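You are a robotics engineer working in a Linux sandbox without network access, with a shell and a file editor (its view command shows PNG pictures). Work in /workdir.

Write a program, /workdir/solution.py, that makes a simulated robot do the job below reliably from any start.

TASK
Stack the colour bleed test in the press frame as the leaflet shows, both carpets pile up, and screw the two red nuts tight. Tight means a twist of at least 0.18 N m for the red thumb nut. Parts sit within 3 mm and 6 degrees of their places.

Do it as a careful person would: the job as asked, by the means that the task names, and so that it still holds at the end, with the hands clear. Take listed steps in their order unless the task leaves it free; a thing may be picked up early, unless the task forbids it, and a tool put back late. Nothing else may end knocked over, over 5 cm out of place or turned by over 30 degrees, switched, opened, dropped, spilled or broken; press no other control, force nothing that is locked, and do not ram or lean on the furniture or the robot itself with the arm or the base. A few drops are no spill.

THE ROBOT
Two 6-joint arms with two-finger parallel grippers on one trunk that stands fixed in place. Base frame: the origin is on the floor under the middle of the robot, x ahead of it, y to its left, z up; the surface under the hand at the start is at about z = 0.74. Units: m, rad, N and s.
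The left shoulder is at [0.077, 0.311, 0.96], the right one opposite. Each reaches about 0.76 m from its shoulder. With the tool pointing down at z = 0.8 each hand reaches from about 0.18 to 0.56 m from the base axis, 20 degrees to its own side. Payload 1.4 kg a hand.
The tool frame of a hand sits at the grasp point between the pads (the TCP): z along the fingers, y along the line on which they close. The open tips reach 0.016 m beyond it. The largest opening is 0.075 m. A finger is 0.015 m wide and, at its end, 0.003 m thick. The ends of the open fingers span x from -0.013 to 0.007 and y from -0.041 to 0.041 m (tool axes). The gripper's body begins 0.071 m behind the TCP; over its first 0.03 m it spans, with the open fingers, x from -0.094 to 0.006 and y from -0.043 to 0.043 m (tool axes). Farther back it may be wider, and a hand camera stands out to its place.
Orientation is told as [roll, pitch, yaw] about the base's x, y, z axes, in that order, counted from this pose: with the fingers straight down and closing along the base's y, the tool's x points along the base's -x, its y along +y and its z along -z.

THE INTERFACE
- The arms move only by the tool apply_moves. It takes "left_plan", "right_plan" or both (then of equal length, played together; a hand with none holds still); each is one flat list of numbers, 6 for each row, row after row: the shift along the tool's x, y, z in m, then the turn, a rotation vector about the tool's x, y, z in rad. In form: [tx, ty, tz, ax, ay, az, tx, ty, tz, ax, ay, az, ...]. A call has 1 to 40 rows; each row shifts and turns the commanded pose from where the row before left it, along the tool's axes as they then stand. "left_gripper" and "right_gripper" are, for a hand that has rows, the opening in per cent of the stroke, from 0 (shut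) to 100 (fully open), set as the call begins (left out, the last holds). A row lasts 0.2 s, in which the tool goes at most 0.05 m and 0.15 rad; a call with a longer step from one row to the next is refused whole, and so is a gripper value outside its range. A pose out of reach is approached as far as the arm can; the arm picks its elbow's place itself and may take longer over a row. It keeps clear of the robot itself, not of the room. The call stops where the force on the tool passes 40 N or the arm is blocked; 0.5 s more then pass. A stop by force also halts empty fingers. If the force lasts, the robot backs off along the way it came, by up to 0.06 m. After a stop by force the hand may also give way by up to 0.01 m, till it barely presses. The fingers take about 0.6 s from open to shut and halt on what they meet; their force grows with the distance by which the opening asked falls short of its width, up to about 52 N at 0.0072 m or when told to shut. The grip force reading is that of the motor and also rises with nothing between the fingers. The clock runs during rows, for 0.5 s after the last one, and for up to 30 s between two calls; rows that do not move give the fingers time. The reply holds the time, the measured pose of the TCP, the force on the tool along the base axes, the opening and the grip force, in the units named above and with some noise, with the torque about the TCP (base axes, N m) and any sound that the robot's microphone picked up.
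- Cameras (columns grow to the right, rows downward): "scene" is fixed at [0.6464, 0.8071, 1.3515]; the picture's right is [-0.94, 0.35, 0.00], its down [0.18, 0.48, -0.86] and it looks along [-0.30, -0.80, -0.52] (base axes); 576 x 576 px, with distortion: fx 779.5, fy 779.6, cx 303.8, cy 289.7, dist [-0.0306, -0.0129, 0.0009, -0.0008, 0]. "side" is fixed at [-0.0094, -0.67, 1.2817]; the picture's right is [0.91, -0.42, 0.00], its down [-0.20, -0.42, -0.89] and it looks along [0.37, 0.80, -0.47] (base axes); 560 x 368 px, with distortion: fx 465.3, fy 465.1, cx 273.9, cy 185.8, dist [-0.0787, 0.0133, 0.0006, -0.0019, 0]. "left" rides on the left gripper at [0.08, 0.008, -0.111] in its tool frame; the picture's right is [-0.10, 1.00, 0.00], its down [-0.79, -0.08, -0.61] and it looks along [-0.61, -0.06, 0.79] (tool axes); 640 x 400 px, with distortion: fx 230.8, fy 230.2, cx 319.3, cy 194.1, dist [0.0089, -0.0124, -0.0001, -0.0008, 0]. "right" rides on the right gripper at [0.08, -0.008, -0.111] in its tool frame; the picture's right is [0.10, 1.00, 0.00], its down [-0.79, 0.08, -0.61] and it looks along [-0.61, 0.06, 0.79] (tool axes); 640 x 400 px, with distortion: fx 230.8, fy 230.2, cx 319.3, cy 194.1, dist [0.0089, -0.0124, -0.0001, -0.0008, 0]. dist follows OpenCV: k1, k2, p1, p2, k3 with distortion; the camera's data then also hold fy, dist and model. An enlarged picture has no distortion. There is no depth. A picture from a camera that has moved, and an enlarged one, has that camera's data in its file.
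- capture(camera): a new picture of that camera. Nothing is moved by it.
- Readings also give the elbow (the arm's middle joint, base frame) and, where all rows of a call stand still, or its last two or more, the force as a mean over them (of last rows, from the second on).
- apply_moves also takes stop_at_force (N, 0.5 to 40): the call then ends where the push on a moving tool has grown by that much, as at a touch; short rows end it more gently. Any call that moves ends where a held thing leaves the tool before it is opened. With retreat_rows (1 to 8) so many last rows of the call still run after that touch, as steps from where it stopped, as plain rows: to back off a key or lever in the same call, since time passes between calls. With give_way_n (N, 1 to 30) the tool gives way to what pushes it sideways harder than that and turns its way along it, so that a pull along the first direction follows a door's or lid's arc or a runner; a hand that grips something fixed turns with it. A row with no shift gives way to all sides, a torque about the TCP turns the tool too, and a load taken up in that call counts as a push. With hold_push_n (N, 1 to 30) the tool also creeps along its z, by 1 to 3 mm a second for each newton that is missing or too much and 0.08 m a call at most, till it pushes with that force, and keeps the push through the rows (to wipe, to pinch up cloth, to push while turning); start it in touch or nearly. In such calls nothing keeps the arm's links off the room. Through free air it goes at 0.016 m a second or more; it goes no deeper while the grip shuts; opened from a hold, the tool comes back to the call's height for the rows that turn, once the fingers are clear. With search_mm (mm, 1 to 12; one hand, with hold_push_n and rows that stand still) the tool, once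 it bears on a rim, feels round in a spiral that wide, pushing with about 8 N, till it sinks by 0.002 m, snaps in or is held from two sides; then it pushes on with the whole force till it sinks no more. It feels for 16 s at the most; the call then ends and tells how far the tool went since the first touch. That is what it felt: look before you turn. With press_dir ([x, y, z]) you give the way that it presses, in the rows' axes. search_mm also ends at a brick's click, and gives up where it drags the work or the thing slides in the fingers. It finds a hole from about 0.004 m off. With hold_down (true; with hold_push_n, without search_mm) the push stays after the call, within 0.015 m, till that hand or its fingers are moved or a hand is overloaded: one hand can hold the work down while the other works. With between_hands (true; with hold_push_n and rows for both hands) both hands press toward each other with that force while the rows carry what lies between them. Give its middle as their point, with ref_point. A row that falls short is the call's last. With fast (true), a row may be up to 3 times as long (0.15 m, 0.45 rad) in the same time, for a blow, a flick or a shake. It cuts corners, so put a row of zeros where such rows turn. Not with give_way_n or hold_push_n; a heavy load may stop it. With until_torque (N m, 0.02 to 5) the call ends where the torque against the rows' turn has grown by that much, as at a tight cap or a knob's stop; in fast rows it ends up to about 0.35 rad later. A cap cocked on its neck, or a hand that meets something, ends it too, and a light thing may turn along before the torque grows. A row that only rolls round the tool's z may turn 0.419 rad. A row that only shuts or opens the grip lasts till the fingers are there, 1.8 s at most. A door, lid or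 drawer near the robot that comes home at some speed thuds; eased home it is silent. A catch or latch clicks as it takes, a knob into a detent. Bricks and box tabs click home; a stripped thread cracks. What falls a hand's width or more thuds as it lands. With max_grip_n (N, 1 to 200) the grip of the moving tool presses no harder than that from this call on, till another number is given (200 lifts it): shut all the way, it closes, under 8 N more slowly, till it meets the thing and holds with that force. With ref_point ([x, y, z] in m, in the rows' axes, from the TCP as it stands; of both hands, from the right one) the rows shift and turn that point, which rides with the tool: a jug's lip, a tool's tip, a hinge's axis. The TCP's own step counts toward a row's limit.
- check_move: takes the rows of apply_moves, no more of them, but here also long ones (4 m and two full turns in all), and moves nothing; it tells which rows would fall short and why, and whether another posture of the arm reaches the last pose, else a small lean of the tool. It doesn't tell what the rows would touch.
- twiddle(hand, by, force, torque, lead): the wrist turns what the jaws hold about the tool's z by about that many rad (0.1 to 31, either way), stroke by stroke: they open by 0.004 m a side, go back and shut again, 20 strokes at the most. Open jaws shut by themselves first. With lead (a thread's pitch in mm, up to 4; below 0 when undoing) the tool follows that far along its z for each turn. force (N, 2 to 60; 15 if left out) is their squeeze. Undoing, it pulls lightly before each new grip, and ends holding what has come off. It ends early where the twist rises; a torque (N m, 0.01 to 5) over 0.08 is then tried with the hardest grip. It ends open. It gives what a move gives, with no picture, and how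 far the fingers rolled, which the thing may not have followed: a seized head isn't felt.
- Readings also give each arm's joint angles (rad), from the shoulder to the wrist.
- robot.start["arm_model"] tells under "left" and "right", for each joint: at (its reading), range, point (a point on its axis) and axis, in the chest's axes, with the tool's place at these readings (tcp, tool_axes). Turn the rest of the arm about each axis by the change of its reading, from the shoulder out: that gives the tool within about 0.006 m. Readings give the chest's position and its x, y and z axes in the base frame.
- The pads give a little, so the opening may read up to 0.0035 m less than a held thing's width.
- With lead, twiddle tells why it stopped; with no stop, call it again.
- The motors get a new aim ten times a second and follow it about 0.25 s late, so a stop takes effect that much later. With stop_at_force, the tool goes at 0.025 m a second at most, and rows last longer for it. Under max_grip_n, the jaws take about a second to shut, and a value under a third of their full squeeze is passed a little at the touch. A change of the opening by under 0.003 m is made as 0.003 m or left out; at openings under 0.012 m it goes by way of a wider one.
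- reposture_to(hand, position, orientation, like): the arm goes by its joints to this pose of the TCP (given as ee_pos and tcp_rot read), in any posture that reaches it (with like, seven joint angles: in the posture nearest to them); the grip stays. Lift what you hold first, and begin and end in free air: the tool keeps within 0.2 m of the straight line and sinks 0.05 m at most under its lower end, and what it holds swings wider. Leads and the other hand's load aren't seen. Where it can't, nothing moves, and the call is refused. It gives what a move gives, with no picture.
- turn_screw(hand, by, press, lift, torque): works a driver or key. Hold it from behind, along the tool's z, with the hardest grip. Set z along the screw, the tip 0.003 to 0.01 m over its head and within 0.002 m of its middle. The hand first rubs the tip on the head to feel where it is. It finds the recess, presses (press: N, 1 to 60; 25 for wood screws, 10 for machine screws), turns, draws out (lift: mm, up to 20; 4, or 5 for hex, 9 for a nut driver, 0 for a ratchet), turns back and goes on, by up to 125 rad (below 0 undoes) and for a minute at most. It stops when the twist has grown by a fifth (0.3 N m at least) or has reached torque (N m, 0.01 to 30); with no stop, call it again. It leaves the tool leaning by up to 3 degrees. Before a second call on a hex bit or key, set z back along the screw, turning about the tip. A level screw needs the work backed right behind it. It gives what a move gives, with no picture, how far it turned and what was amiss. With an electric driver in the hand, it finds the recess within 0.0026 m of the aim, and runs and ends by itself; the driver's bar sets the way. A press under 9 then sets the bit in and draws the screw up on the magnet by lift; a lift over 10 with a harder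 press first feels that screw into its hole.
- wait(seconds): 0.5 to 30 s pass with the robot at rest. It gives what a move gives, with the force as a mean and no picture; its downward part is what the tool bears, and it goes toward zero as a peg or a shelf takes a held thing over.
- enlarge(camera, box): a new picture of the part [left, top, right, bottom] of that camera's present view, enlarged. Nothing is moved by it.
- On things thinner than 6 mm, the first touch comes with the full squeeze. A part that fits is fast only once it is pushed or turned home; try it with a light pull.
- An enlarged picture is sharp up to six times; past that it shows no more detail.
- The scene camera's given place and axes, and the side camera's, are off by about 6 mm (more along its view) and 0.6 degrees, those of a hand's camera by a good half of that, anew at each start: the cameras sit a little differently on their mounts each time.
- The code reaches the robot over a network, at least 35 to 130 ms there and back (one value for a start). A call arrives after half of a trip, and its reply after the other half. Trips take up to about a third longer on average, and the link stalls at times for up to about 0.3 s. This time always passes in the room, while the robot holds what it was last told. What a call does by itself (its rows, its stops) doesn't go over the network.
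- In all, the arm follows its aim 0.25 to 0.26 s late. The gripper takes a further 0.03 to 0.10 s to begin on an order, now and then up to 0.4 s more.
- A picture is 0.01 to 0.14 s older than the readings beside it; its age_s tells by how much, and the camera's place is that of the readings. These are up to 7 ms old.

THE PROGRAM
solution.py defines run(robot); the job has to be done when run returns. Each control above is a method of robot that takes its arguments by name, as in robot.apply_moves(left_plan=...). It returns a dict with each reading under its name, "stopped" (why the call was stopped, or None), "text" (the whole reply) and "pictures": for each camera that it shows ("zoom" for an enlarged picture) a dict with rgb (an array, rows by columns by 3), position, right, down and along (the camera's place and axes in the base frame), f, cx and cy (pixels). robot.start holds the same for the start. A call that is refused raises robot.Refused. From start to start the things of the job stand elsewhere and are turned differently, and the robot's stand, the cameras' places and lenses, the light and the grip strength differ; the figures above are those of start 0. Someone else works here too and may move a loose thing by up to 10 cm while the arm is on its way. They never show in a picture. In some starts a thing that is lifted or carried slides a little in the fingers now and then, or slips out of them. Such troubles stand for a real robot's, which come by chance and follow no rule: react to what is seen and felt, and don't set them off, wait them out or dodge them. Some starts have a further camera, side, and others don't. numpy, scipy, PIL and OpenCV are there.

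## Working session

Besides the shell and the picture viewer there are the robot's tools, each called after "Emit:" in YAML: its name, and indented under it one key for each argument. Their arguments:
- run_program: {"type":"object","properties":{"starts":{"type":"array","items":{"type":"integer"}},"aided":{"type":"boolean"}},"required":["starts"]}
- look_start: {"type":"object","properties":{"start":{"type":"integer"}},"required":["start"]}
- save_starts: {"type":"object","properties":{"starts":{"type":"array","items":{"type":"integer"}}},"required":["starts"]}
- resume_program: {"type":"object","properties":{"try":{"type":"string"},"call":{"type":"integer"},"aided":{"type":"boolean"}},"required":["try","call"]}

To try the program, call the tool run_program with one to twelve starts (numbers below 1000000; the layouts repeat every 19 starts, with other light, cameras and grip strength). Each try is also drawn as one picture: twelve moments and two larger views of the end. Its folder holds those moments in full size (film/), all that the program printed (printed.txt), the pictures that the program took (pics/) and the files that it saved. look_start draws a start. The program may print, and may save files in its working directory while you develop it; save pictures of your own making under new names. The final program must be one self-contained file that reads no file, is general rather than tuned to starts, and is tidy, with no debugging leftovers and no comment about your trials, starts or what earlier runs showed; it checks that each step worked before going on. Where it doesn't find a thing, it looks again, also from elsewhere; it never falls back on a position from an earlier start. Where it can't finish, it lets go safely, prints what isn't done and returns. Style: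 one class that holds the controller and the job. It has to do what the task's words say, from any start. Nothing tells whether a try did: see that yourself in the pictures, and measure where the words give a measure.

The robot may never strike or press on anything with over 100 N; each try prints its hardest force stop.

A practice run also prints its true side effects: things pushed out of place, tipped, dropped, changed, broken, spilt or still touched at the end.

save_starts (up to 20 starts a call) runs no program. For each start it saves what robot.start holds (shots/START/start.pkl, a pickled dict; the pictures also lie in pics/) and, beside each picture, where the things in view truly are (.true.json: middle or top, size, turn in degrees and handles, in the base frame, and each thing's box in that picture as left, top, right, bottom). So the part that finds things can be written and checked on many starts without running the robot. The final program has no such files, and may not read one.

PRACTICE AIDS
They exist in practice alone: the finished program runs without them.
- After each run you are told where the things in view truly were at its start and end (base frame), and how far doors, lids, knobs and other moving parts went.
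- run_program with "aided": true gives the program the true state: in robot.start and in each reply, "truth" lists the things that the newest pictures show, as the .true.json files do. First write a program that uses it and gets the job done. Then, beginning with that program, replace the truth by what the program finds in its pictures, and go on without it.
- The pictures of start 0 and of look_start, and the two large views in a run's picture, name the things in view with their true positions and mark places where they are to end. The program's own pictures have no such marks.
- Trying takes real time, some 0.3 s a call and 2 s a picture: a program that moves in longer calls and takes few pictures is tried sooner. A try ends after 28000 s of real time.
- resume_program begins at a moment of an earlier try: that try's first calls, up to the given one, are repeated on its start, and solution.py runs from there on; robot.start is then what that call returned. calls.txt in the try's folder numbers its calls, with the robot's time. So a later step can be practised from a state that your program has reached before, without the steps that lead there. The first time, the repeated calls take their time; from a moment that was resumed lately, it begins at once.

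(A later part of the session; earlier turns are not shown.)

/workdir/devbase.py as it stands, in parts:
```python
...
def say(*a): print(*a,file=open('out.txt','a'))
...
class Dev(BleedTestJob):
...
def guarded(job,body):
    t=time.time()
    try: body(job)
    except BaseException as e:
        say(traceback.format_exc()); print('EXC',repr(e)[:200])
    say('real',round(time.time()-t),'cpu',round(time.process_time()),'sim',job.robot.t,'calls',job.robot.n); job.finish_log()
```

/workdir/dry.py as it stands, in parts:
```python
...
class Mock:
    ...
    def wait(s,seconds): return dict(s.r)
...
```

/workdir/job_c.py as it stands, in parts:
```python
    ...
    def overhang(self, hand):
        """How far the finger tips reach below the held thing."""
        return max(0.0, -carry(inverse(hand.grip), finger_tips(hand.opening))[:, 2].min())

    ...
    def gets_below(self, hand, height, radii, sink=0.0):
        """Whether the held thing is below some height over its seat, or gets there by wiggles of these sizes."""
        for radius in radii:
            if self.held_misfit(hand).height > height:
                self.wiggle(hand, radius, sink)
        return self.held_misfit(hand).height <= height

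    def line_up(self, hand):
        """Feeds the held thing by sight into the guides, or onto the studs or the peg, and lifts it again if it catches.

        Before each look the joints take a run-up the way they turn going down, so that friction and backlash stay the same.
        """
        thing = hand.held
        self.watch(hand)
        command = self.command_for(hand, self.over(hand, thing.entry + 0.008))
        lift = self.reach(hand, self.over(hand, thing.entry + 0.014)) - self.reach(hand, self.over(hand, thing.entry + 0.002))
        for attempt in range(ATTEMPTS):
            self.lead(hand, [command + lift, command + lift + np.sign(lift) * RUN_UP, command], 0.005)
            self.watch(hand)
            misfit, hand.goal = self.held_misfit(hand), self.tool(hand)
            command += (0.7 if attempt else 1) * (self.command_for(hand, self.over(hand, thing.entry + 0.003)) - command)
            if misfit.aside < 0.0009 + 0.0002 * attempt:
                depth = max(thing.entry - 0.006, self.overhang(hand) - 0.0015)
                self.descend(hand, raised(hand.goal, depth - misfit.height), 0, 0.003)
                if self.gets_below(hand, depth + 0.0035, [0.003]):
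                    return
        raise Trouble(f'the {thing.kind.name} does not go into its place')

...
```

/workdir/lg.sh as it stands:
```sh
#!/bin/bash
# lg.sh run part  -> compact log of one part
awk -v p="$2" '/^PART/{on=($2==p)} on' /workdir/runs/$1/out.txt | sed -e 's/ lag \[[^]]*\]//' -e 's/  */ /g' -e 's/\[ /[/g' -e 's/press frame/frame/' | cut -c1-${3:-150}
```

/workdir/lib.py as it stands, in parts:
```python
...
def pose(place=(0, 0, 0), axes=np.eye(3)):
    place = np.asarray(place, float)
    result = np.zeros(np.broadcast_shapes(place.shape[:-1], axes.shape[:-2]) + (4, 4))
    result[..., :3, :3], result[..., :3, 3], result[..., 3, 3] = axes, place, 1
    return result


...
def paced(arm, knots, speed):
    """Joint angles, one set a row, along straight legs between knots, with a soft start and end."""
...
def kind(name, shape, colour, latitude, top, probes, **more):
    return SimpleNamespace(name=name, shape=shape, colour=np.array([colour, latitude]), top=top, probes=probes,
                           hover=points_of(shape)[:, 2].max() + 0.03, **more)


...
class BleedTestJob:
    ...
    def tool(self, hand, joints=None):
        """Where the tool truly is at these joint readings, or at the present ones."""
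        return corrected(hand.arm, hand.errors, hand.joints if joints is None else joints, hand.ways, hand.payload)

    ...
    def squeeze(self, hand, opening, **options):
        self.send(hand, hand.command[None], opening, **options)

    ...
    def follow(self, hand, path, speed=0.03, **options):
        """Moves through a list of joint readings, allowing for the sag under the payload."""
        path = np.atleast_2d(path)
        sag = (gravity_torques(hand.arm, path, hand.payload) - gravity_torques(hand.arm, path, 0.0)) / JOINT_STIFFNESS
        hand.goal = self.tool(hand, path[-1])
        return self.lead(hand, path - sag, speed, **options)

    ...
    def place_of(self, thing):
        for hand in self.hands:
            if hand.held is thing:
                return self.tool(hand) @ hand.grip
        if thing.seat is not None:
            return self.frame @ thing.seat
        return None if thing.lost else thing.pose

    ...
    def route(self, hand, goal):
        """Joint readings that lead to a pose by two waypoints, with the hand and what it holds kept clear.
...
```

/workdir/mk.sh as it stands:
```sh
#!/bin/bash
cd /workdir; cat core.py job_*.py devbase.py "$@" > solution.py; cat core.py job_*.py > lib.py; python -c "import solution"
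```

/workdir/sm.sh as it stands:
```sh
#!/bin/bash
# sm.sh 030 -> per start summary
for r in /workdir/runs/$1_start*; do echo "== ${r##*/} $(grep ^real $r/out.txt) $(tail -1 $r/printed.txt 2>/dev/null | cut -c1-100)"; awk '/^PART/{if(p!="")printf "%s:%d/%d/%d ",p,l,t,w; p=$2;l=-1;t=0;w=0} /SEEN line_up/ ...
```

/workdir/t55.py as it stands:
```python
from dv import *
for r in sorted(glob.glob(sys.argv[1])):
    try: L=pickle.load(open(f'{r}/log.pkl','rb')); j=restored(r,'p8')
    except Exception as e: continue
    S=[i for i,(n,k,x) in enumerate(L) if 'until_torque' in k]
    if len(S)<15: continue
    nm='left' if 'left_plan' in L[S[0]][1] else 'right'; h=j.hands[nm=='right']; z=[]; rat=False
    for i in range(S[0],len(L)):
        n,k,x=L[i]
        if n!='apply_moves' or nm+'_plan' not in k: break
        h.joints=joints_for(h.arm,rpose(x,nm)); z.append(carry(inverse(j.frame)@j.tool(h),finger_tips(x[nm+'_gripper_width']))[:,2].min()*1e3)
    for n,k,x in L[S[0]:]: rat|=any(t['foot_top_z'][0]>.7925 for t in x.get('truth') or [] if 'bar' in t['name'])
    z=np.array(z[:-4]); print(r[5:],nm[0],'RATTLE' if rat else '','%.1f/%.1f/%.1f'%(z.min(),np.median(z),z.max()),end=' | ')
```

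Emit:
run_program:
  starts: [2053,2054,2059,2065,2066,2067,2062,2064,2068,2055,2058,2060]
  aided: true

```text
start 2053: the program ran to its end; ended at 1306 s after 681 calls; force stops 0; side effects: none; picture: runs/034_start2053/film.png
truly, at the start (base frame, m): red carpet specimen middle [0.426, 0.209, 0.757], turned -83.0 degrees; white felt pad middle [0.501, 0.216, 0.755], turned -82.0 degrees; amber divider plate middle [0.578, -0.184, 0.755], turned -89.0 degrees; blue carpet specimen middle [0.503, -0.188, 0.757], turned -85.0 degrees; white felt pad middle [0.576, 0.223, 0.755], turned -87.0 degrees; pressure bar middle [0.31, 0.036, 0.754], turned -77.0 degrees; press load middle [0.557, -0.33, 0.771], turned -49.0 degrees; red thumb nut middle [0.333, -0.285, 0.75], turned -125.0 degrees; red thumb nut middle [0.38, -0.185, 0.75], turned -163.0 degrees; press frame middle [0.485, -0.025, 0.783], turned -90.0 degrees; red carpet strip middle [0.175, -0.762, 0.788], turned -180.0 degrees; specimen rest middle [0.501, 0.216, 0.746], turned -85.0 degrees; cream carpet strip middle [0.085, -0.762, 0.788], turned -180.0 degrees; red carpet strip middle [0.175, -0.808, 0.788], turned 180.0 degrees; blue tube plug middle [0.326, 0.403, 0.747], turned 1.0 degrees; orange seal ring middle [0.32, -0.815, 0.748], turned 180.0 degrees
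truly, at the end (base frame, m): red carpet specimen middle [0.486, -0.026, 0.76], turned -90.0 degrees; white felt pad middle [0.484, -0.026, 0.768], turned -90.0 degrees; amber divider plate middle [0.484, -0.026, 0.773], turned -90.0 degrees; blue carpet specimen middle [0.485, -0.025, 0.781], turned -90.0 degrees; white felt pad middle [0.486, -0.026, 0.789], turned -90.0 degrees; pressure bar middle [0.485, -0.024, 0.805], turned -90.0 degrees; press load middle [0.485, -0.024, 0.832], turned -49.0 degrees; red thumb nut middle [0.485, -0.097, 0.811], turned -131.0 degrees; red thumb nut middle [0.485, 0.047, 0.811], turned 179.0 degrees; blue tube plug middle [0.326, 0.403, 0.747], turned 1.0 degrees; blue tube plug middle [0.406, 0.403, 0.747], turned 1.0 degrees; green tube plug middle [0.286, 0.583, 0.747], turned 1.0 degrees; green tube plug middle [0.366, 0.583, 0.747], turned 1.0 degrees; yellow tube plug middle [0.446, 0.583, 0.747], turned 1.0 degrees; specimen rest middle [0.501, 0.216, 0.746], turned -85.0 degrees; red carpet strip middle [0.175, -0.762, 0.788], turned -180.0 degrees
The test is stacked and both thumb nuts are tight.

start 2054: the program ran to its end; ended at 1365 s after 711 calls; force stops 0; side effects: none; picture: runs/034_start2054/film.png
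truly, at the start (base frame, m): red carpet specimen middle [0.46, 0.141, 0.757], turned -93.0 degrees; white felt pad middle [0.534, 0.135, 0.755], turned -92.0 degrees; amber divider plate middle [0.556, -0.298, 0.755], turned -70.0 degrees; blue carpet specimen middle [0.487, -0.326, 0.757], turned -66.0 degrees; white felt pad middle [0.609, 0.128, 0.755], turned -97.0 degrees; pressure bar middle [0.331, -0.094, 0.754], turned -65.0 degrees; press load middle [0.587, -0.043, 0.771], turned 83.0 degrees; red thumb nut middle [0.364, -0.301, 0.75], turned 0.0 degrees; red thumb nut middle [0.402, -0.225, 0.75], turned 11.0 degrees; blue tube plug middle [0.326, 0.353, 0.747], turned 1.0 degrees; green tube plug middle [0.286, 0.533, 0.747], turned 1.0 degrees; green tube plug middle [0.366, 0.533, 0.747], turned 1.0 degrees; blue tube plug middle [0.406, 0.353, 0.747], turned 1.0 degrees; yellow tube plug middle [0.446, 0.533, 0.747], turned 1.0 degrees; press frame middle [0.485, -0.075, 0.783], turned -90.0 degrees; specimen rest middle [0.521, -0.312, 0.746], turned -68.0 degrees
truly, at the end (base frame, m): red carpet specimen middle [0.484, -0.075, 0.76], turned -90.0 degrees; white felt pad middle [0.485, -0.076, 0.789], turned -90.0 degrees; amber divider plate middle [0.485, -0.075, 0.773], turned -90.0 degrees; blue carpet specimen middle [0.485, -0.075, 0.781], turned 90.0 degrees; white felt pad middle [0.485, -0.075, 0.768], turned -89.0 degrees; pressure bar middle [0.485, -0.075, 0.805], turned -89.0 degrees; press load middle [0.486, -0.074, 0.832], turned 83.0 degrees; red thumb nut middle [0.485, -0.147, 0.811], turned 14.0 degrees; red thumb nut middle [0.485, -0.003, 0.811], turned -39.0 degrees; blue tube plug middle [0.326, 0.353, 0.747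], turned 1.0 degrees; green tube plug middle [0.286, 0.533, 0.747], turned 1.0 degrees; blue tube plug middle [0.406, 0.353, 0.747], turned 1.0 degrees; green tube plug middle [0.366, 0.533, 0.747], turned 1.0 degrees; yellow tube plug middle [0.446, 0.533, 0.747], turned 1.0 degrees; specimen rest middle [0.521, -0.312, 0.746], turned -68.0 degrees
The test is stacked and both thumb nuts are tight.

start 2059: the program ran to its end; ended at 1260 s after 677 calls; force stops 0; side effects: none; picture: runs/034_start2059/film.png
truly, at the start (base frame, m): red carpet specimen middle [0.413, 0.223, 0.757], turned -78.0 degrees; white felt pad middle [0.487, 0.236, 0.755], turned -77.0 degrees; amber divider plate middle [0.594, -0.172, 0.755], turned -58.0 degrees; blue carpet specimen middle [0.532, -0.215, 0.757], turned -54.0 degrees; white felt pad middle [0.561, 0.249, 0.755], turned -82.0 degrees; pressure bar middle [0.315, 0.053, 0.754], turned -68.0 degrees; press load middle [0.314, -0.168, 0.771], turned 146.0 degrees; red thumb nut middle [0.418, -0.111, 0.75], turned 9.0 degrees; red thumb nut middle [0.4, -0.225, 0.75], turned 8.0 degrees; specimen rest middle [0.487, 0.236, 0.746], turned -80.0 degrees; specimen rest middle [0.563, -0.193, 0.746], turned -56.0 degrees; press frame middle [0.485, 0.025, 0.783], turned -90.0 degrees; blue tube plug middle [0.326, 0.453, 0.747], turned 1.0 degrees; blue tube plug middle [0.406, 0.453, 0.747], turned 1.0 degrees
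truly, at the end (base frame, m): red carpet specimen middle [0.486, 0.024, 0.76], turned -90.0 degrees; white felt pad middle [0.485, 0.024, 0.768], turned -90.0 degrees; amber divider plate middle [0.484, 0.025, 0.773], turned 90.0 degrees; blue carpet specimen middle [0.484, 0.026, 0.781], turned 90.0 degrees; white felt pad middle [0.486, 0.025, 0.789], turned -90.0 degrees; pressure bar middle [0.485, 0.025, 0.805], turned -90.0 degrees; press load middle [0.485, 0.026, 0.832], turned 145.0 degrees; red thumb nut middle [0.485, 0.097, 0.811], turned 17.0 degrees; red thumb nut middle [0.485, -0.047, 0.811], turned -30.0 degrees; blue tube plug middle [0.326, 0.453, 0.747], turned 1.0 degrees; blue tube plug middle [0.406, 0.453, 0.747], turned 1.0 degrees; green tube plug middle [0.286, 0.633, 0.747], turned 1.0 degrees; green tube plug middle [0.366, 0.633, 0.747], turned 1.0 degrees; specimen rest middle [0.486, 0.236, 0.746], turned -80.0 degrees; red carpet strip middle [0.175, -0.712, 0.788], turned -180.0 degrees; yellow tube plug middle [0.446, 0.633, 0.747], turned 1.0 degrees
The test is stacked and both thumb nuts are tight.

start 2065: the program ran to its end; ended at 1307 s after 712 calls; force stops 0; side effects: none; picture: runs/034_start2065/film.png
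truly, at the start (base frame, m): red carpet specimen middle [0.387, 0.182, 0.757], turned -66.0 degrees; white felt pad middle [0.457, 0.21, 0.755], turned -65.0 degrees; amber divider plate middle [0.551, -0.251, 0.755], turned -83.0 degrees; blue carpet specimen middle [0.477, -0.263, 0.757], turned -79.0 degrees; white felt pad middle [0.526, 0.239, 0.755], turned -70.0 degrees; pressure bar middle [0.288, 0.107, 0.754], turned -88.0 degrees; press load middle [0.298, -0.178, 0.771], turned 88.0 degrees; red thumb nut middle [0.617, -0.097, 0.75], turned -142.0 degrees; red thumb nut middle [0.408, -0.202, 0.75], turned -36.0 degrees; specimen rest middle [0.457, 0.21, 0.746], turned -68.0 degrees; press frame middle [0.485, -0.025, 0.783], turned -90.0 degrees; specimen rest middle [0.514, -0.257, 0.746], turned -81.0 degrees; blue tube plug middle [0.326, 0.403, 0.747], turned 1.0 degrees; blue tube plug middle [0.406, 0.403, 0.747], turned 1.0 degrees
truly, at the end (base frame, m): red carpet specimen middle [0.486, -0.026, 0.76], turned -90.0 degrees; white felt pad middle [0.486, -0.026, 0.789], turned -90.0 degrees; amber divider plate middle [0.486, -0.025, 0.773], turned -90.0 degrees; blue carpet specimen middle [0.485, -0.025, 0.781], turned -90.0 degrees; white felt pad middle [0.486, -0.026, 0.768], turned -90.0 degrees; pressure bar middle [0.486, -0.024, 0.805], turned -91.0 degrees; press load middle [0.486, -0.024, 0.832], turned 89.0 degrees; red thumb nut middle [0.486, 0.047, 0.811], turned -172.0 degrees; red thumb nut middle [0.485, -0.097, 0.811], turned -43.0 degrees; blue tube plug middle [0.326, 0.403, 0.747], turned 1.0 degrees; blue tube plug middle [0.406, 0.403, 0.747], turned 1.0 degrees; green tube plug middle [0.286, 0.583, 0.747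], turned 1.0 degrees; green tube plug middle [0.366, 0.583, 0.747], turned 1.0 degrees; yellow tube plug middle [0.446, 0.583, 0.747], turned 1.0 degrees; specimen rest middle [0.457, 0.21, 0.746], turned -68.0 degrees; specimen rest middle [0.513, -0.257, 0.746], turned -81.0 degrees
The test is stacked and both thumb nuts are tight.

start 2066: the program ran to its end; ended at 1221 s after 658 calls; force stops 0; side effects: none; picture: runs/034_start2066/film.png
truly, at the start (base frame, m): red carpet specimen middle [0.346, 0.092, 0.757], turned -53.0 degrees; white felt pad middle [0.408, 0.135, 0.755], turned -52.0 degrees; amber divider plate middle [0.475, -0.248, 0.755], turned -92.0 degrees; blue carpet specimen middle [0.4, -0.248, 0.757], turned -88.0 degrees; white felt pad middle [0.469, 0.178, 0.755], turned -57.0 degrees; pressure bar middle [0.304, -0.067, 0.754], turned 117.0 degrees; press load middle [0.239, -0.297, 0.771], turned -1.0 degrees; red thumb nut middle [0.387, -0.353, 0.75], turned -37.0 degrees; red thumb nut middle [0.324, -0.257, 0.75], turned 176.0 degrees; specimen rest middle [0.408, 0.135, 0.746], turned -55.0 degrees; press frame middle [0.435, -0.075, 0.783], turned -90.0 degrees; specimen rest middle [0.438, -0.248, 0.746], turned -90.0 degrees; blue tube plug middle [0.276, 0.353, 0.747], turned 1.0 degrees; blue tube plug middle [0.356, 0.353, 0.747], turned 1.0 degrees; leaflet middle [0.68, -0.081, 0.873], turned -98.0 degrees
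truly, at the end (base frame, m): red carpet specimen middle [0.434, -0.076, 0.76], turned -90.0 degrees; white felt pad middle [0.435, -0.075, 0.789], turned -90.0 degrees; amber divider plate middle [0.435, -0.075, 0.773], turned -90.0 degrees; blue carpet specimen middle [0.436, -0.076, 0.781], turned -90.0 degrees; white felt pad middle [0.436, -0.076, 0.768], turned -90.0 degrees; pressure bar middle [0.436, -0.074, 0.805], turned 90.0 degrees; press load middle [0.436, -0.075, 0.832], turned -2.0 degrees; red thumb nut middle [0.435, -0.147, 0.811], turned -42.0 degrees; red thumb nut middle [0.435, -0.003, 0.811], turned 178.0 degrees; blue tube plug middle [0.276, 0.353, 0.747], turned 1.0 degrees; green tube plug middle [0.236, 0.533, 0.747], turned 1.0 degrees; blue tube plug middle [0.356, 0.353, 0.747], turned 1.0 degrees; green tube plug middle [0.316, 0.533, 0.747], turned 1.0 degrees; yellow tube plug middle [0.396, 0.533, 0.747], turned 1.0 degrees; specimen rest middle [0.438, -0.248, 0.746], turned -90.0 degrees; specimen rest middle [0.408, 0.135, 0.746], turned -55.0 degrees
The test is stacked and both thumb nuts are tight.

start 2067: the program ran to its end; ended at 1362 s after 758 calls; force stops 0; side effects: none; picture: runs/034_start2067/film.png
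truly, at the start (base frame, m): red carpet specimen middle [0.429, 0.179, 0.757], turned -87.0 degrees; white felt pad middle [0.504, 0.18, 0.755], turned -86.0 degrees; amber divider plate middle [0.492, -0.239, 0.755], turned -98.0 degrees; blue carpet specimen middle [0.417, -0.231, 0.757], turned -94.0 degrees; white felt pad middle [0.579, 0.18, 0.755], turned -91.0 degrees; pressure bar middle [0.345, 0.091, 0.754], turned -83.0 degrees; press load middle [0.6, -0.32, 0.771], turned 111.0 degrees; red thumb nut middle [0.364, -0.051, 0.75], turned -73.0 degrees; red thumb nut middle [0.43, -0.01, 0.75], turned -85.0 degrees; specimen rest middle [0.504, 0.18, 0.746], turned -89.0 degrees; red carpet strip middle [0.225, -0.762, 0.788], turned -180.0 degrees; press frame middle [0.535, -0.025, 0.783], turned -90.0 degrees; cream carpet strip middle [0.135, -0.762, 0.788], turned -180.0 degrees; blue tube plug middle [0.376, 0.403, 0.747], turned 1.0 degrees; red carpet strip middle [0.225, -0.808, 0.788], turned -180.0 degrees; specimen rest middle [0.454, -0.235, 0.746], turned -96.0 degrees
truly, at the end (base frame, m): red carpet specimen middle [0.535, -0.025, 0.76], turned -90.0 degrees; white felt pad middle [0.536, -0.026, 0.768], turned -90.0 degrees; amber divider plate middle [0.536, -0.024, 0.773], turned -90.0 degrees; blue carpet specimen middle [0.536, -0.026, 0.781], turned -90.0 degrees; white felt pad middle [0.536, -0.026, 0.789], turned -90.0 degrees; pressure bar middle [0.536, -0.024, 0.805], turned -90.0 degrees; press load middle [0.536, -0.024, 0.832], turned 111.0 degrees; red thumb nut middle [0.535, -0.097, 0.811], turned -111.0 degrees; red thumb nut middle [0.535, 0.047, 0.811], turned -103.0 degrees; blue tube plug middle [0.376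, 0.403, 0.747], turned 1.0 degrees; green tube plug middle [0.336, 0.583, 0.747], turned 1.0 degrees; blue tube plug middle [0.456, 0.403, 0.747], turned 1.0 degrees; specimen rest middle [0.454, -0.235, 0.746], turned -96.0 degrees; green tube plug middle [0.416, 0.583, 0.747], turned 1.0 degrees; yellow tube plug middle [0.496, 0.583, 0.747], turned 1.0 degrees; red carpet strip middle [0.225, -0.762, 0.788], turned -180.0 degrees
The test is stacked and both thumb nuts are tight.

start 2062: the program ran to its end; ended at 1275 s after 681 calls; force stops 0; side effects: none; picture: runs/034_start2062/film.png
truly, at the start (base frame, m): red carpet specimen middle [0.413, 0.143, 0.757], turned -76.0 degrees; white felt pad middle [0.486, 0.158, 0.755], turned -75.0 degrees; amber divider plate middle [0.488, -0.194, 0.755], turned -93.0 degrees; blue carpet specimen middle [0.413, -0.193, 0.757], turned -89.0 degrees; white felt pad middle [0.559, 0.174, 0.755], turned -80.0 degrees; pressure bar middle [0.25, 0.097, 0.754], turned -86.0 degrees; press load middle [0.276, -0.198, 0.771], turned 44.0 degrees; red thumb nut middle [0.257, -0.03, 0.75], turned -82.0 degrees; red thumb nut middle [0.31, -0.128, 0.75], turned -14.0 degrees; blue tube plug middle [0.276, 0.403, 0.747], turned 1.0 degrees; blue tube plug middle [0.356, 0.403, 0.747], turned 1.0 degrees; green tube plug middle [0.236, 0.583, 0.747], turned 1.0 degrees; green tube plug middle [0.316, 0.583, 0.747], turned 1.0 degrees; yellow tube plug middle [0.396, 0.583, 0.747], turned 1.0 degrees; red carpet strip middle [0.125, -0.762, 0.788], turned -180.0 degrees; red carpet strip middle [0.125, -0.808, 0.788], turned -180.0 degrees
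truly, at the end (base frame, m): red carpet specimen middle [0.434, -0.025, 0.76], turned -90.0 degrees; white felt pad middle [0.434, -0.025, 0.768], turned -90.0 degrees; amber divider plate middle [0.435, -0.025, 0.773], turned -90.0 degrees; blue carpet specimen middle [0.434, -0.026, 0.781], turned -90.0 degrees; white felt pad middle [0.436, -0.026, 0.789], turned -90.0 degrees; pressure bar middle [0.436, -0.024, 0.805], turned -90.0 degrees; press load middle [0.436, -0.024, 0.832], turned 43.0 degrees; red thumb nut middle [0.435, 0.047, 0.811], turned -79.0 degrees; red thumb nut middle [0.435, -0.097, 0.811], turned -24.0 degrees; blue tube plug middle [0.276, 0.403, 0.747], turned 1.0 degrees; blue tube plug middle [0.356, 0.403, 0.747], turned 1.0 degrees; green tube plug middle [0.236, 0.583, 0.747], turned 1.0 degrees; green tube plug middle [0.316, 0.583, 0.747], turned 1.0 degrees; yellow tube plug middle [0.396, 0.583, 0.747], turned 1.0 degrees; specimen rest middle [0.45, -0.193, 0.746], turned -91.0 degrees; specimen rest middle [0.484, 0.158, 0.746], turned -78.0 degrees
The test is stacked and both thumb nuts are tight.

start 2064: the program ran to its end; ended at 1418 s after 722 calls; force stops 0; side effects: none; picture: runs/034_start2064/film.png
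truly, at the start (base frame, m): red carpet specimen middle [0.233, 0.156, 0.757], turned -53.0 degrees; white felt pad middle [0.294, 0.199, 0.755], turned -52.0 degrees; amber divider plate middle [0.454, -0.215, 0.755], turned -82.0 degrees; blue carpet specimen middle [0.38, -0.229, 0.757], turned -78.0 degrees; white felt pad middle [0.356, 0.242, 0.755], turned -57.0 degrees; pressure bar middle [0.202, -0.009, 0.754], turned 74.0 degrees; press load middle [0.298, -0.171, 0.771], turned -167.0 degrees; red thumb nut middle [0.301, -0.092, 0.75], turned 73.0 degrees; red thumb nut middle [0.199, -0.273, 0.75], turned 115.0 degrees; press frame middle [0.385, -0.025, 0.783], turned -90.0 degrees; specimen rest middle [0.294, 0.199, 0.746], turned -55.0 degrees; specimen rest middle [0.417, -0.222, 0.746], turned -80.0 degrees; leaflet middle [0.605, -0.02, 0.873], turned -90.0 degrees; blue tube plug middle [0.306, 0.403, 0.747], turned 1.0 degrees; blue tube plug middle [0.226, 0.403, 0.747], turned 1.0 degrees
truly, at the end (base frame, m): red carpet specimen middle [0.386, -0.025, 0.76], turned -90.0 degrees; white felt pad middle [0.385, -0.024, 0.789], turned -90.0 degrees; amber divider plate middle [0.384, -0.024, 0.773], turned -90.0 degrees; blue carpet specimen middle [0.384, -0.025, 0.781], turned -90.0 degrees; white felt pad middle [0.384, -0.024, 0.768], turned -90.0 degrees; pressure bar middle [0.385, -0.024, 0.805], turned 90.0 degrees; press load middle [0.385, -0.024, 0.832], turned -143.0 degrees; red thumb nut middle [0.385, 0.047, 0.811], turned 42.0 degrees; red thumb nut middle [0.385, -0.097, 0.811], turned 39.0 degrees; blue tube plug middle [0.226, 0.403, 0.747], turned 1.0 degrees; blue tube plug middle [0.306, 0.403, 0.747], turned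 1.0 degrees; green tube plug middle [0.266, 0.583, 0.747], turned 1.0 degrees; specimen rest middle [0.294, 0.199, 0.746], turned -55.0 degrees; green tube plug middle [0.186, 0.583, 0.747], turned 1.0 degrees; yellow tube plug middle [0.346, 0.583, 0.747], turned 1.0 degrees; specimen rest middle [0.417, -0.222, 0.746], turned -80.0 degrees
Mishap: the press load is not where it was.
Mishap: the press load slipped out of the fingers.
The test is stacked and both thumb nuts are tight.

start 2068: the program ran to its end; ended at 1188 s after 654 calls; force stops 0; side effects: none; picture: runs/034_start2068/film.png
truly, at the start (base frame, m): red carpet specimen middle [0.277, 0.106, 0.757], turned -94.0 degrees; white felt pad middle [0.352, 0.098, 0.755], turned -93.0 degrees; amber divider plate middle [0.445, -0.27, 0.755], turned -96.0 degrees; blue carpet specimen middle [0.37, -0.265, 0.757], turned -92.0 degrees; white felt pad middle [0.426, 0.089, 0.755], turned -98.0 degrees; pressure bar middle [0.204, -0.228, 0.754], turned -88.0 degrees; press load middle [0.315, -0.359, 0.771], turned 178.0 degrees; red thumb nut middle [0.296, -0.189, 0.75], turned 162.0 degrees; red thumb nut middle [0.378, -0.364, 0.75], turned -176.0 degrees; specimen rest middle [0.352, 0.098, 0.746], turned -96.0 degrees; press frame middle [0.385, -0.075, 0.783], turned -90.0 degrees; specimen rest middle [0.408, -0.267, 0.746], turned -94.0 degrees; blue tube plug middle [0.306, 0.353, 0.747], turned 1.0 degrees; blue tube plug middle [0.226, 0.353, 0.747], turned 1.0 degrees; leaflet middle [0.676, -0.031, 0.873], turned -87.0 degrees
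truly, at the end (base frame, m): red carpet specimen middle [0.385, -0.075, 0.76], turned -90.0 degrees; white felt pad middle [0.385, -0.075, 0.768], turned -90.0 degrees; amber divider plate middle [0.385, -0.076, 0.773], turned -89.0 degrees; blue carpet specimen middle [0.385, -0.075, 0.781], turned -90.0 degrees; white felt pad middle [0.386, -0.075, 0.789], turned -90.0 degrees; pressure bar middle [0.385, -0.074, 0.805], turned -90.0 degrees; press load middle [0.386, -0.074, 0.832], turned 179.0 degrees; red thumb nut middle [0.385, -0.003, 0.811], turned 173.0 degrees; red thumb nut middle [0.385, -0.147, 0.811], turned -176.0 degrees; blue tube plug middle [0.226, 0.353, 0.747], turned 1.0 degrees; blue tube plug middle [0.306, 0.353, 0.747], turned 1.0 degrees; green tube plug middle [0.266, 0.533, 0.747], turned 1.0 degrees; green tube plug middle [0.186, 0.533, 0.747], turned 1.0 degrees; yellow tube plug middle [0.346, 0.533, 0.747], turned 1.0 degrees; specimen rest middle [0.408, -0.267, 0.746], turned -94.0 degrees; specimen rest middle [0.352, 0.098, 0.746], turned -96.0 degrees
The test is stacked and both thumb nuts are tight.

start 2055: the program ran to its end; ended at 1294 s after 717 calls; force stops 0; side effects: none; picture: runs/034_start2055/film.png
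truly, at the start (base frame, m): red carpet specimen middle [0.34, 0.174, 0.757], turned -99.0 degrees; white felt pad middle [0.413, 0.159, 0.755], turned -98.0 degrees; amber divider plate middle [0.489, -0.254, 0.755], turned -81.0 degrees; blue carpet specimen middle [0.416, -0.269, 0.757], turned -77.0 degrees; white felt pad middle [0.487, 0.144, 0.755], turned -103.0 degrees; pressure bar middle [0.529, -0.067, 0.754], turned 95.0 degrees; press load middle [0.247, -0.112, 0.771], turned -123.0 degrees; red thumb nut middle [0.342, -0.028, 0.75], turned -81.0 degrees; red thumb nut middle [0.354, -0.081, 0.75], turned -140.0 degrees; blue tube plug middle [0.276, 0.353, 0.747], turned 1.0 degrees; green tube plug middle [0.236, 0.533, 0.747], turned 1.0 degrees; green tube plug middle [0.316, 0.533, 0.747], turned 1.0 degrees; blue tube plug middle [0.356, 0.353, 0.747], turned 1.0 degrees; specimen rest middle [0.453, -0.262, 0.746], turned -79.0 degrees; press frame middle [0.435, -0.075, 0.783], turned -90.0 degrees; yellow tube plug middle [0.396, 0.533, 0.747], turned 1.0 degrees
truly, at the end (base frame, m): red carpet specimen middle [0.435, -0.074, 0.76], turned -90.0 degrees; white felt pad middle [0.434, -0.075, 0.768], turned -90.0 degrees; amber divider plate middle [0.434, -0.075, 0.773], turned -90.0 degrees; blue carpet specimen middle [0.435, -0.076, 0.781], turned -90.0 degrees; white felt pad middle [0.436, -0.076, 0.789], turned -90.0 degrees; pressure bar middle [0.435, -0.074, 0.805], turned 90.0 degrees; press load middle [0.435, -0.074, 0.832], turned -124.0 degrees; red thumb nut middle [0.435, -0.003, 0.811], turned -91.0 degrees; red thumb nut middle [0.435, -0.147, 0.811], turned -172.0 degrees; blue tube plug middle [0.276, 0.353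, 0.747], turned 1.0 degrees; blue tube plug middle [0.356, 0.353, 0.747], turned 1.0 degrees; green tube plug middle [0.236, 0.533, 0.747], turned 1.0 degrees; green tube plug middle [0.316, 0.533, 0.747], turned 1.0 degrees; yellow tube plug middle [0.396, 0.533, 0.747], turned 1.0 degrees; specimen rest middle [0.453, -0.262, 0.746], turned -79.0 degrees; specimen rest middle [0.413, 0.159, 0.746], turned -101.0 degrees
The test is stacked and both thumb nuts are tight.

start 2058: the program ran to its end; ended at 1191 s after 655 calls; force stops 0; side effects: none; picture: runs/034_start2058/film.png
truly, at the start (base frame, m): red carpet specimen middle [0.256, 0.266, 0.757], turned -73.0 degrees; white felt pad middle [0.328, 0.285, 0.755], turned -72.0 degrees; amber divider plate middle [0.427, -0.094, 0.755], turned -69.0 degrees; blue carpet specimen middle [0.358, -0.124, 0.757], turned -65.0 degrees; white felt pad middle [0.401, 0.304, 0.755], turned -77.0 degrees; pressure bar middle [0.226, 0.044, 0.754], turned -109.0 degrees; press load middle [0.491, 0.021, 0.771], turned 71.0 degrees; red thumb nut middle [0.498, 0.107, 0.75], turned 29.0 degrees; red thumb nut middle [0.257, -0.109, 0.75], turned -38.0 degrees; specimen rest middle [0.393, -0.109, 0.746], turned -67.0 degrees; specimen rest middle [0.328, 0.285, 0.746], turned -75.0 degrees; press frame middle [0.385, 0.075, 0.783], turned -90.0 degrees; blue tube plug middle [0.306, 0.503, 0.747], turned 1.0 degrees; leaflet middle [0.682, 0.054, 0.873], turned -84.0 degrees; blue tube plug middle [0.226, 0.503, 0.747], turned 1.0 degrees
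truly, at the end (base frame, m): red carpet specimen middle [0.384, 0.076, 0.76], turned -90.0 degrees; white felt pad middle [0.386, 0.074, 0.768], turned -90.0 degrees; amber divider plate middle [0.385, 0.076, 0.773], turned -90.0 degrees; blue carpet specimen middle [0.385, 0.075, 0.781], turned -90.0 degrees; white felt pad middle [0.386, 0.074, 0.789], turned -90.0 degrees; pressure bar middle [0.386, 0.075, 0.805], turned -90.0 degrees; press load middle [0.386, 0.074, 0.832], turned 71.0 degrees; red thumb nut middle [0.385, 0.147, 0.812], turned 63.0 degrees; red thumb nut middle [0.385, 0.003, 0.811], turned -62.0 degrees; blue tube plug middle [0.226, 0.503, 0.747], turned 1.0 degrees; blue tube plug middle [0.306, 0.503, 0.747], turned 1.0 degrees; specimen rest middle [0.328, 0.285, 0.746], turned -75.0 degrees; green tube plug middle [0.266, 0.683, 0.747], turned 1.0 degrees; red carpet strip middle [0.075, -0.662, 0.788], turned -180.0 degrees; green tube plug middle [0.186, 0.683, 0.747], turned 1.0 degrees; yellow tube plug middle [0.346, 0.683, 0.747], turned 1.0 degrees
The test is stacked and both thumb nuts are tight.

start 2060: the program ran to its end; ended at 1241 s after 652 calls; force stops 0; side effects: none; picture: runs/034_start2060/film.png
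truly, at the start (base frame, m): red carpet specimen middle [0.401, 0.226, 0.757], turned -100.0 degrees; white felt pad middle [0.475, 0.211, 0.755], turned -99.0 degrees; amber divider plate middle [0.416, -0.197, 0.755], turned -117.0 degrees; blue carpet specimen middle [0.348, -0.166, 0.757], turned -113.0 degrees; white felt pad middle [0.548, 0.195, 0.755], turned -104.0 degrees; pressure bar middle [0.313, 0.096, 0.754], turned 97.0 degrees; press load middle [0.583, 0.082, 0.771], turned -107.0 degrees; red thumb nut middle [0.514, -0.11, 0.75], turned -126.0 degrees; red thumb nut middle [0.608, -0.056, 0.75], turned 27.0 degrees; specimen rest middle [0.382, -0.182, 0.746], turned -115.0 degrees; press frame middle [0.485, 0.025, 0.783], turned -90.0 degrees; specimen rest middle [0.475, 0.211, 0.746], turned -102.0 degrees; blue tube plug middle [0.326, 0.453, 0.747], turned 1.0 degrees; blue tube plug middle [0.406, 0.453, 0.747], turned 1.0 degrees
truly, at the end (base frame, m): red carpet specimen middle [0.486, 0.024, 0.76], turned -90.0 degrees; white felt pad middle [0.484, 0.024, 0.768], turned -90.0 degrees; amber divider plate middle [0.485, 0.025, 0.773], turned -91.0 degrees; blue carpet specimen middle [0.485, 0.025, 0.781], turned -90.0 degrees; white felt pad middle [0.486, 0.024, 0.789], turned -90.0 degrees; pressure bar middle [0.485, 0.024, 0.805], turned 90.0 degrees; press load middle [0.486, 0.023, 0.832], turned -108.0 degrees; red thumb nut middle [0.485, -0.047, 0.811], turned -135.0 degrees; red thumb nut middle [0.485, 0.097, 0.811], turned 10.0 degrees; blue tube plug middle [0.326, 0.453, 0.747], turned 1.0 degrees; blue tube plug middle [0.406, 0.453, 0.747], turned 1.0 degrees; green tube plug middle [0.286, 0.633, 0.747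], turned 1.0 degrees; specimen rest middle [0.382, -0.182, 0.746], turned -115.0 degrees; green tube plug middle [0.366, 0.633, 0.747], turned 1.0 degrees; red carpet strip middle [0.175, -0.712, 0.788], turned -180.0 degrees; specimen rest middle [0.475, 0.211, 0.746], turned -102.0 degrees
The test is stacked and both thumb nuts are tight.
```

```bash
cd /workdir && ./sm.sh 034 | cut -c1-170 | grep -v "^==" ; python t55.py 'runs/034*_start*'; echo; grep -h "SCREW" runs/034_start*/out.txt | awk '{printf "%s %s %s | ",$3,$4,$5; if(NR%8==0)print ""}'; cat drops.py
```

```text
0:1/1/0 1:1/1/0 2:1/1/0 3:1/1/0 4:2/1/0 5:4/1/0 6:2/1/0 7:2/1/1 8:2/1/0 
0:1/1/0 1:2/1/0 2:1/1/1 3:2/1/0 4:3/1/0 5:3/1/0 6:1/1/0 7:2/1/0 8:1/1/1 
0:3/1/0 1:4/1/0 2:2/1/0 3:2/1/0 4:2/1/0 5:3/1/0 6:2/1/0 7:3/1/2 8:3/1/0 
0:1/1/0 1:3/1/0 2:2/1/0 3:1/1/0 4:2/1/0 5:2/1/0 6:3/1/0 7:2/1/0 8:2/1/0 
0:1/1/0 1:2/1/1 2:2/1/0 3:2/1/0 4:2/1/0 5:3/1/0 6:2/1/0 7:3/1/0 8:1/1/0 
0:3/1/1 1:1/1/0 2:2/1/0 3:1/1/0 4:2/1/0 5:2/1/0 6:2/1/0 7:2/1/0 8:2/1/1 
0:3/1/0 1:2/1/0 2:1/1/1 3:2/1/0 4:2/1/0 5:2/1/0 6:2/1/0 7:2/1/0 8:3/1/1 
0:2/1/0 1:2/1/0 2:3/1/0 3:2/1/0 4:6/5/5 5:1/1/0 6:2/1/0 7:2/1/0 8:1/1/1 
 P6 REGROUP 404 Trouble('the press load is not where it was')
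 P6 TRUTH FOUND press load true [-158. -78. 31.] -155.0 0 mine-true [-2.2 0.3 -0.9] yaw -90.0 tilt 0.3
 P6 REGROUP 428 Trouble('the press load slipped out of the fingers')
 P6 TRUTH FOUND press load true [-155. -81. 31.] -159.0 0 mine-true [-1.1 0.2 0.2] yaw -89.9 tilt 0.3
0:2/1/0 1:2/1/0 2:4/1/1 3:1/1/1 4:4/1/0 5:5/1/0 6:3/1/0 7:2/1/0 8:2/1/0 
0:2/1/0 1:1/1/0 2:3/1/0 3:1/1/0 4:3/1/0 5:2/1/0 6:1/1/0 7:1/1/0 8:2/1/0 
0:2/1/0 1:3/1/0 2:2/1/0 3:3/1/0 4:2/1/0 5:4/1/0 6:4/1/1 7:3/1/1 8:2/1/0 
0:1/1/0 1:3/1/0 2:1/1/0 3:2/1/0 4:2/1/0 5:3/1/0 6:2/1/0 7:2/1/0 8:2/1/0 
034_start2053 l  65.9/69.6/73.0 | 034_start2054 l  66.3/70.9/74.4 | 034_start2055 l  68.6/70.6/72.5 | 034_start2058 l  68.3/70.5/71.6 | 034_start2059 l  66.6/69.8/71.8 | 034_start2060 l  66.5/69.7/72.0 | 034_start2062 l  65.7/69.6/71.4 | 034_start2064 r  61.7/70.5/72.5 | 034_start2065 l  67.5/71.1/73.7 | 034_start2066 r  65.4/68.1/70.8 | 034_start2067 l  69.2/71.3/74.1 | 034_start2068 r  67.5/69.7/72.5 | 
left False 6.71 | right False 7.01 | left True 7.03 | right True 7.07 | left False 6.71 | right False 7.01 | left True 7.29 | right True 7.01 | 
left False 6.71 | right False 7.01 | left True 7.00 | right True 7.07 | left False 6.71 | left True 6.97 | left True 6.96 | left True 7.00 | 
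left False 6.71 | right False 7.00 | left True 7.00 | right True 7.17 | left True 7.00 | left False 6.71 | right False 7.01 | left True 7.03 | 
right True 7.03 | left False 6.71 | right False 7.01 | left True 7.07 | right True 7.01 | right False 6.71 | right False 7.00 | right True 7.17 | 
right True 7.11 | left False 6.71 | right False 7.01 | left True 6.99 | right True 7.07 | right False 6.71 | right False 7.01 | left True 7.06 | 
right True 7.06 | left False 6.71 | right False 7.01 | left True 6.99 | right True 7.18 | left True 7.11 | right False 6.71 | right False 7.01 | 
right True 7.01 | right True 7.06 | import os,re
class Dropper(Dev):
    """lets chosen parts fall once, part way along their carry"""
    def __init__(s,robot):
        super().__init__(robot); n=int(re.findall(r'start(\d+)',os.getcwd())[-1]); s.rng=np.random.default_rng(n)
        s.todo=set() if n<1000 else set(range(n%3,9,3))
    def move(s,hand,goal,**o):
        if hand.held and s.tag in s.todo:
            s.todo.discard(s.tag); path=paced(hand.arm,np.vstack([hand.joints,s.route(hand,goal)]),.01); k=int(s.rng.uniform(0,.85)*len(path))
            s.follow(hand,path[:k+1],**o); t=hand.held; say('  DROP',s.robot.n,t.kind.name,'%d/%d'%(k,len(path)),(s.place_of(t)[:3,3]-s.frame[:3,3]).round(3))
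            hand.held=None; s.squeeze(hand,hand.opening+.006); s.robot.wait(seconds=1); hand.held=t; s.squeeze(hand,0)
        super().move(hand,goal,**o)
def run(robot): guarded(Dropper(robot),Dev.run)
```

```bash
cd /workdir && ./lg.sh 034_start2064 4 130 | grep -v "fit \[" | sed -n 1,60p
```

```text
PART 4 white felt 280 421.0
 PICK left cost 1.4 yaw -52 tilt 5 shift [0. 0.0004 0.014 ]
 step pick 285 err [0.8 0.6 0.9 -5.6 -1.6 1.5] 
 step pick 288 err [0.1 0.4 0.3 2.3 -0.2 1.9] 
 step pick 289 err [1. -0.7 0.7 0.8 -2.8 0.1] 
 step pick 290 err [-0.3 -0. -0.5 1.4 -2. -0.7] 
 squeeze 291 0.0392 10.2
 WITNESS 294 True [-357. -130. 253.]
 SEEN line_up [0.4 1.6 30.1 -0.1 -0.2 0.8] aside 2.0
 TRUTH watch white felt true [0. 2. 84.] -89.0 0 mine-true [0.4 -0.4 0.1] yaw -89.1 tilt 0.3
 SEEN line_up [-0.2 0. 6.6 -0.3 -0.1 -0.3] aside 0.5
 TRUTH watch white felt true [0. 0. 61.] -90.0 1 mine-true [-0.2 0.1 -0.4] yaw -90.3 tilt 0.4
 step line_up 305 err [0.8 -1.2 3.8 -2.3 -0.8 -0.8] h 5.5
 WIGGLE 306 0.003 [1. -0.5 0.3 4.1 -3.2 -0.4]
 SEEN line_up [-1.3 0.7 1.9 0.2 0.4 -0.1] aside 1.6
 TRUTH watch white felt true [-1. 1. 56.] -90.0 1 mine-true [-0.3 -0.4 -0.1] yaw -90.1 tilt 0.5
 SEEN line_up [0.2 0. 2.8 -0. -0. -0.1] aside 0.4
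 TRUTH watch white felt true [0. 0. 57.] -90.0 0 mine-true [0.2 0. -0.2] yaw -90.1 tilt 0.0
 step line_up 317 err [1.8 -2.3 4.1 -6.3 -4.1 -0.5] h 5.5
 WIGGLE 318 0.003 [0.5 -0. -0.2 5.8 -5.8 -1.5]
 SEEN line_up [-0.1 -0.2 2.9 -0.1 -0.3 -0. ] aside 0.2
 TRUTH watch white felt true [0. 0. 57.] -90.0 0 mine-true [-0.1 -0.2 -0.1] yaw -90.0 tilt 0.4
 step line_up 325 err [1.8 -2.5 3.9 -6. -2.3 -1.9] h 5.7
 WIGGLE 326 0.003 [0.2 0.8 -0.4 3.8 -3. 1.6]
 SEEN line_up [0.3 -0.4 4.3 -0.2 -0.1 -0.3] aside 0.7
 TRUTH watch white felt true [1. 0. 58.] -90.0 0 mine-true [-0.7 -0.4 0.3] yaw -90.3 tilt 0.2
 step line_up 332 err [1.5 -1.8 4. -4.5 -3.2 0.1] h 5.8
 WIGGLE 333 0.003 [1.4 0.5 -0.2 3.9 -7.7 1.4]
 SEEN line_up [1. 0.8 3.5 -0.2 -0.2 -0.3] aside 1.5
 TRUTH watch white felt true [1. 1. 58.] -90.0 0 mine-true [0. -0.2 -0.5] yaw -90.3 tilt 0.3
 step line_up 340 err [0.9 -1.5 3.6 -0.2 1.1 6.2] h 5.4
 WIGGLE 341 0.003 [1.4 0. -0.2 5.6 -7. 3.3]
 step lower 342 err [2.6 -0.6 2.9 2.4 -8.1 2.2] h 4.7
 SEEN lower [0.5 -0.1 -0.5 0.3 -0.5 0. ] aside 0.5
 TRUTH watch white felt true [1. 0. 53.] -90.0 0 mine-true [-0.6 -0.1 0.5] yaw -90.0 tilt 0.6
 squeeze 348 0.0584 0.0
 MISFIT 0.5 0.4 0.1
 TRUTH END white felt true [1. 0. 50.] -90.0 0 mine-true [-0.5 -0.1 -0.1] yaw -90.0 tilt 0.2
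DONE 4 call 353
```

```bash
cd /workdir && for p in 4; do for r in runs/03[234]_start*; do awk -v p=$p '/^PART/{on=($2==p)} on&&/step line_up/{gsub(/[\[\]]/," "); printf "%s/%s ", $NF, $7} on&&/step lower/{gsub(/[\[\]]/," "); l=$NF"/"$7} on&&/TRUTH watch/{gsub(/[\[\]]/," "); z=$8} END{printf "L%s T%s | ",l,z}' $r/out.txt; done; echo; done
```

```text
5.8/2. L5.8/2.1 T56. | 7.6/3.3 L7.5/3.2 T57. | 4.9/3. L4.6/2.7 T54. | 0.4/1.9 L0.1/1.6 T50. | 5.0/1.5 L5.4/1.9 T55. | 7.0/2.7 L7.1/2.8 T57. | 7.2/2.8 L7.0/2.6 T57. | 5.2/3.3 L5.3/3.4 T54. | 3.6/1.1 L3.7/1.3 T55. | 7.8/2.6 L8.1/2.8 T57. | 2.0/3.5 L1.7/3.2 T51. | 5.8/3.5 L5.7/3.4 T55. | 4.9/2.7 L4.6/2.3 T55. | 1.1/2.6 L1.0/2.5 T50. | 4.8/2.5 L4.6/2.3 T54. | 4.7/2.7 L4.4/2.4 T54. | 5.1/2.6 L5.2/2.7 T54. | 2.3/2.5 L2.2/2.4 T52. | 7.9/3.8 6.9/2.8 L6.8/2.7 T56. | 3.8/0.8 L3.9/0.9 T55. | 3.8/3.1 L3.4/2.7 T53. | 3.7/2. L3.9/2.2 T53. | -0.8/0.7 L-0.8/0.7 T50. | 2.6/2.4 5.3/2.8 L4.0/1.6 T54. | 5.5/2.5 L5.4/2.3 T55. | 4.9/2.2 L4.6/2. T55. | 6.4/2.6 L6.3/2.5 T56. | 4.2/2.4 L4.1/2.3 T54. | 7.4/1.3 L7.9/1.8 T58. | 6.5/2.9 L6.6/2.9 T56. | 7.9/3.1 L7.4/2.6 T57. | 5.5/3.8 5.5/4.1 5.7/3.9 5.8/4. 5.4/3.6 L4.7/2.9 T53. | 5.5/3. L4.8/2.3 T55. | 5.1/3.2 L4.5/2.7 T54. | 4.4/2.9 L5.4/4. T54. | 0.3/1.8 L0.2/1.7 T50. | 
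```

```bash
cd /workdir && python - <<'E'
def sub(f,a,b,n=1):
    s=open(f).read(); assert s.count(a)==n,(f,a,s.count(a)); open(f,'w').write(s.replace(a,b))
sub('job_c.py','if self.gets_below(hand, depth + 0.0035, [0.003]):','if self.gets_below(hand, max(thing.entry - 0.0025, self.overhang(hand) + 0.0035), [0.003]):')
E
cat > drops2.py <<'E'
import os,re
class Dropper(Dev):
    """lets each part fall once, early in its carry, with the hand moving"""
    def __init__(s,robot):
        super().__init__(robot); n=int(re.findall(r'start(\d+)',os.getcwd())[-1]); s.rng=np.random.default_rng(n)
        s.todo=set(range(9))
    def move(s,hand,goal,**o):
        if hand.held and s.tag in s.todo:
            s.todo.discard(s.tag); path=paced(hand.arm,np.vstack([hand.joints,s.route(hand,goal)]),.01); k=min(int(s.rng.uniform(0,9)),len(path)//2)
            s.follow(hand,path[:k+1],**o); t=hand.held; say('  DROP',s.robot.n,t.kind.name,'%d/%d'%(k,len(path)),(s.place_of(t)[:3,3]-t.pose[:3,3]).round(3))
            grip=hand.grip; at=s.tool(hand); hand.held=None; s.follow(hand,path[k:k+3],opening=hand.opening+.006,speed=.02); s.robot.wait(seconds=1); hand.held=t
            s.squeeze(hand,0)
        super().move(hand,goal,**o)
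    def tighten(s): say('PART',9,'skipped')
def run(robot): guarded(Dropper(robot),Dev.run)
E
./mk.sh drops2.py
```

```text
(no output)
```

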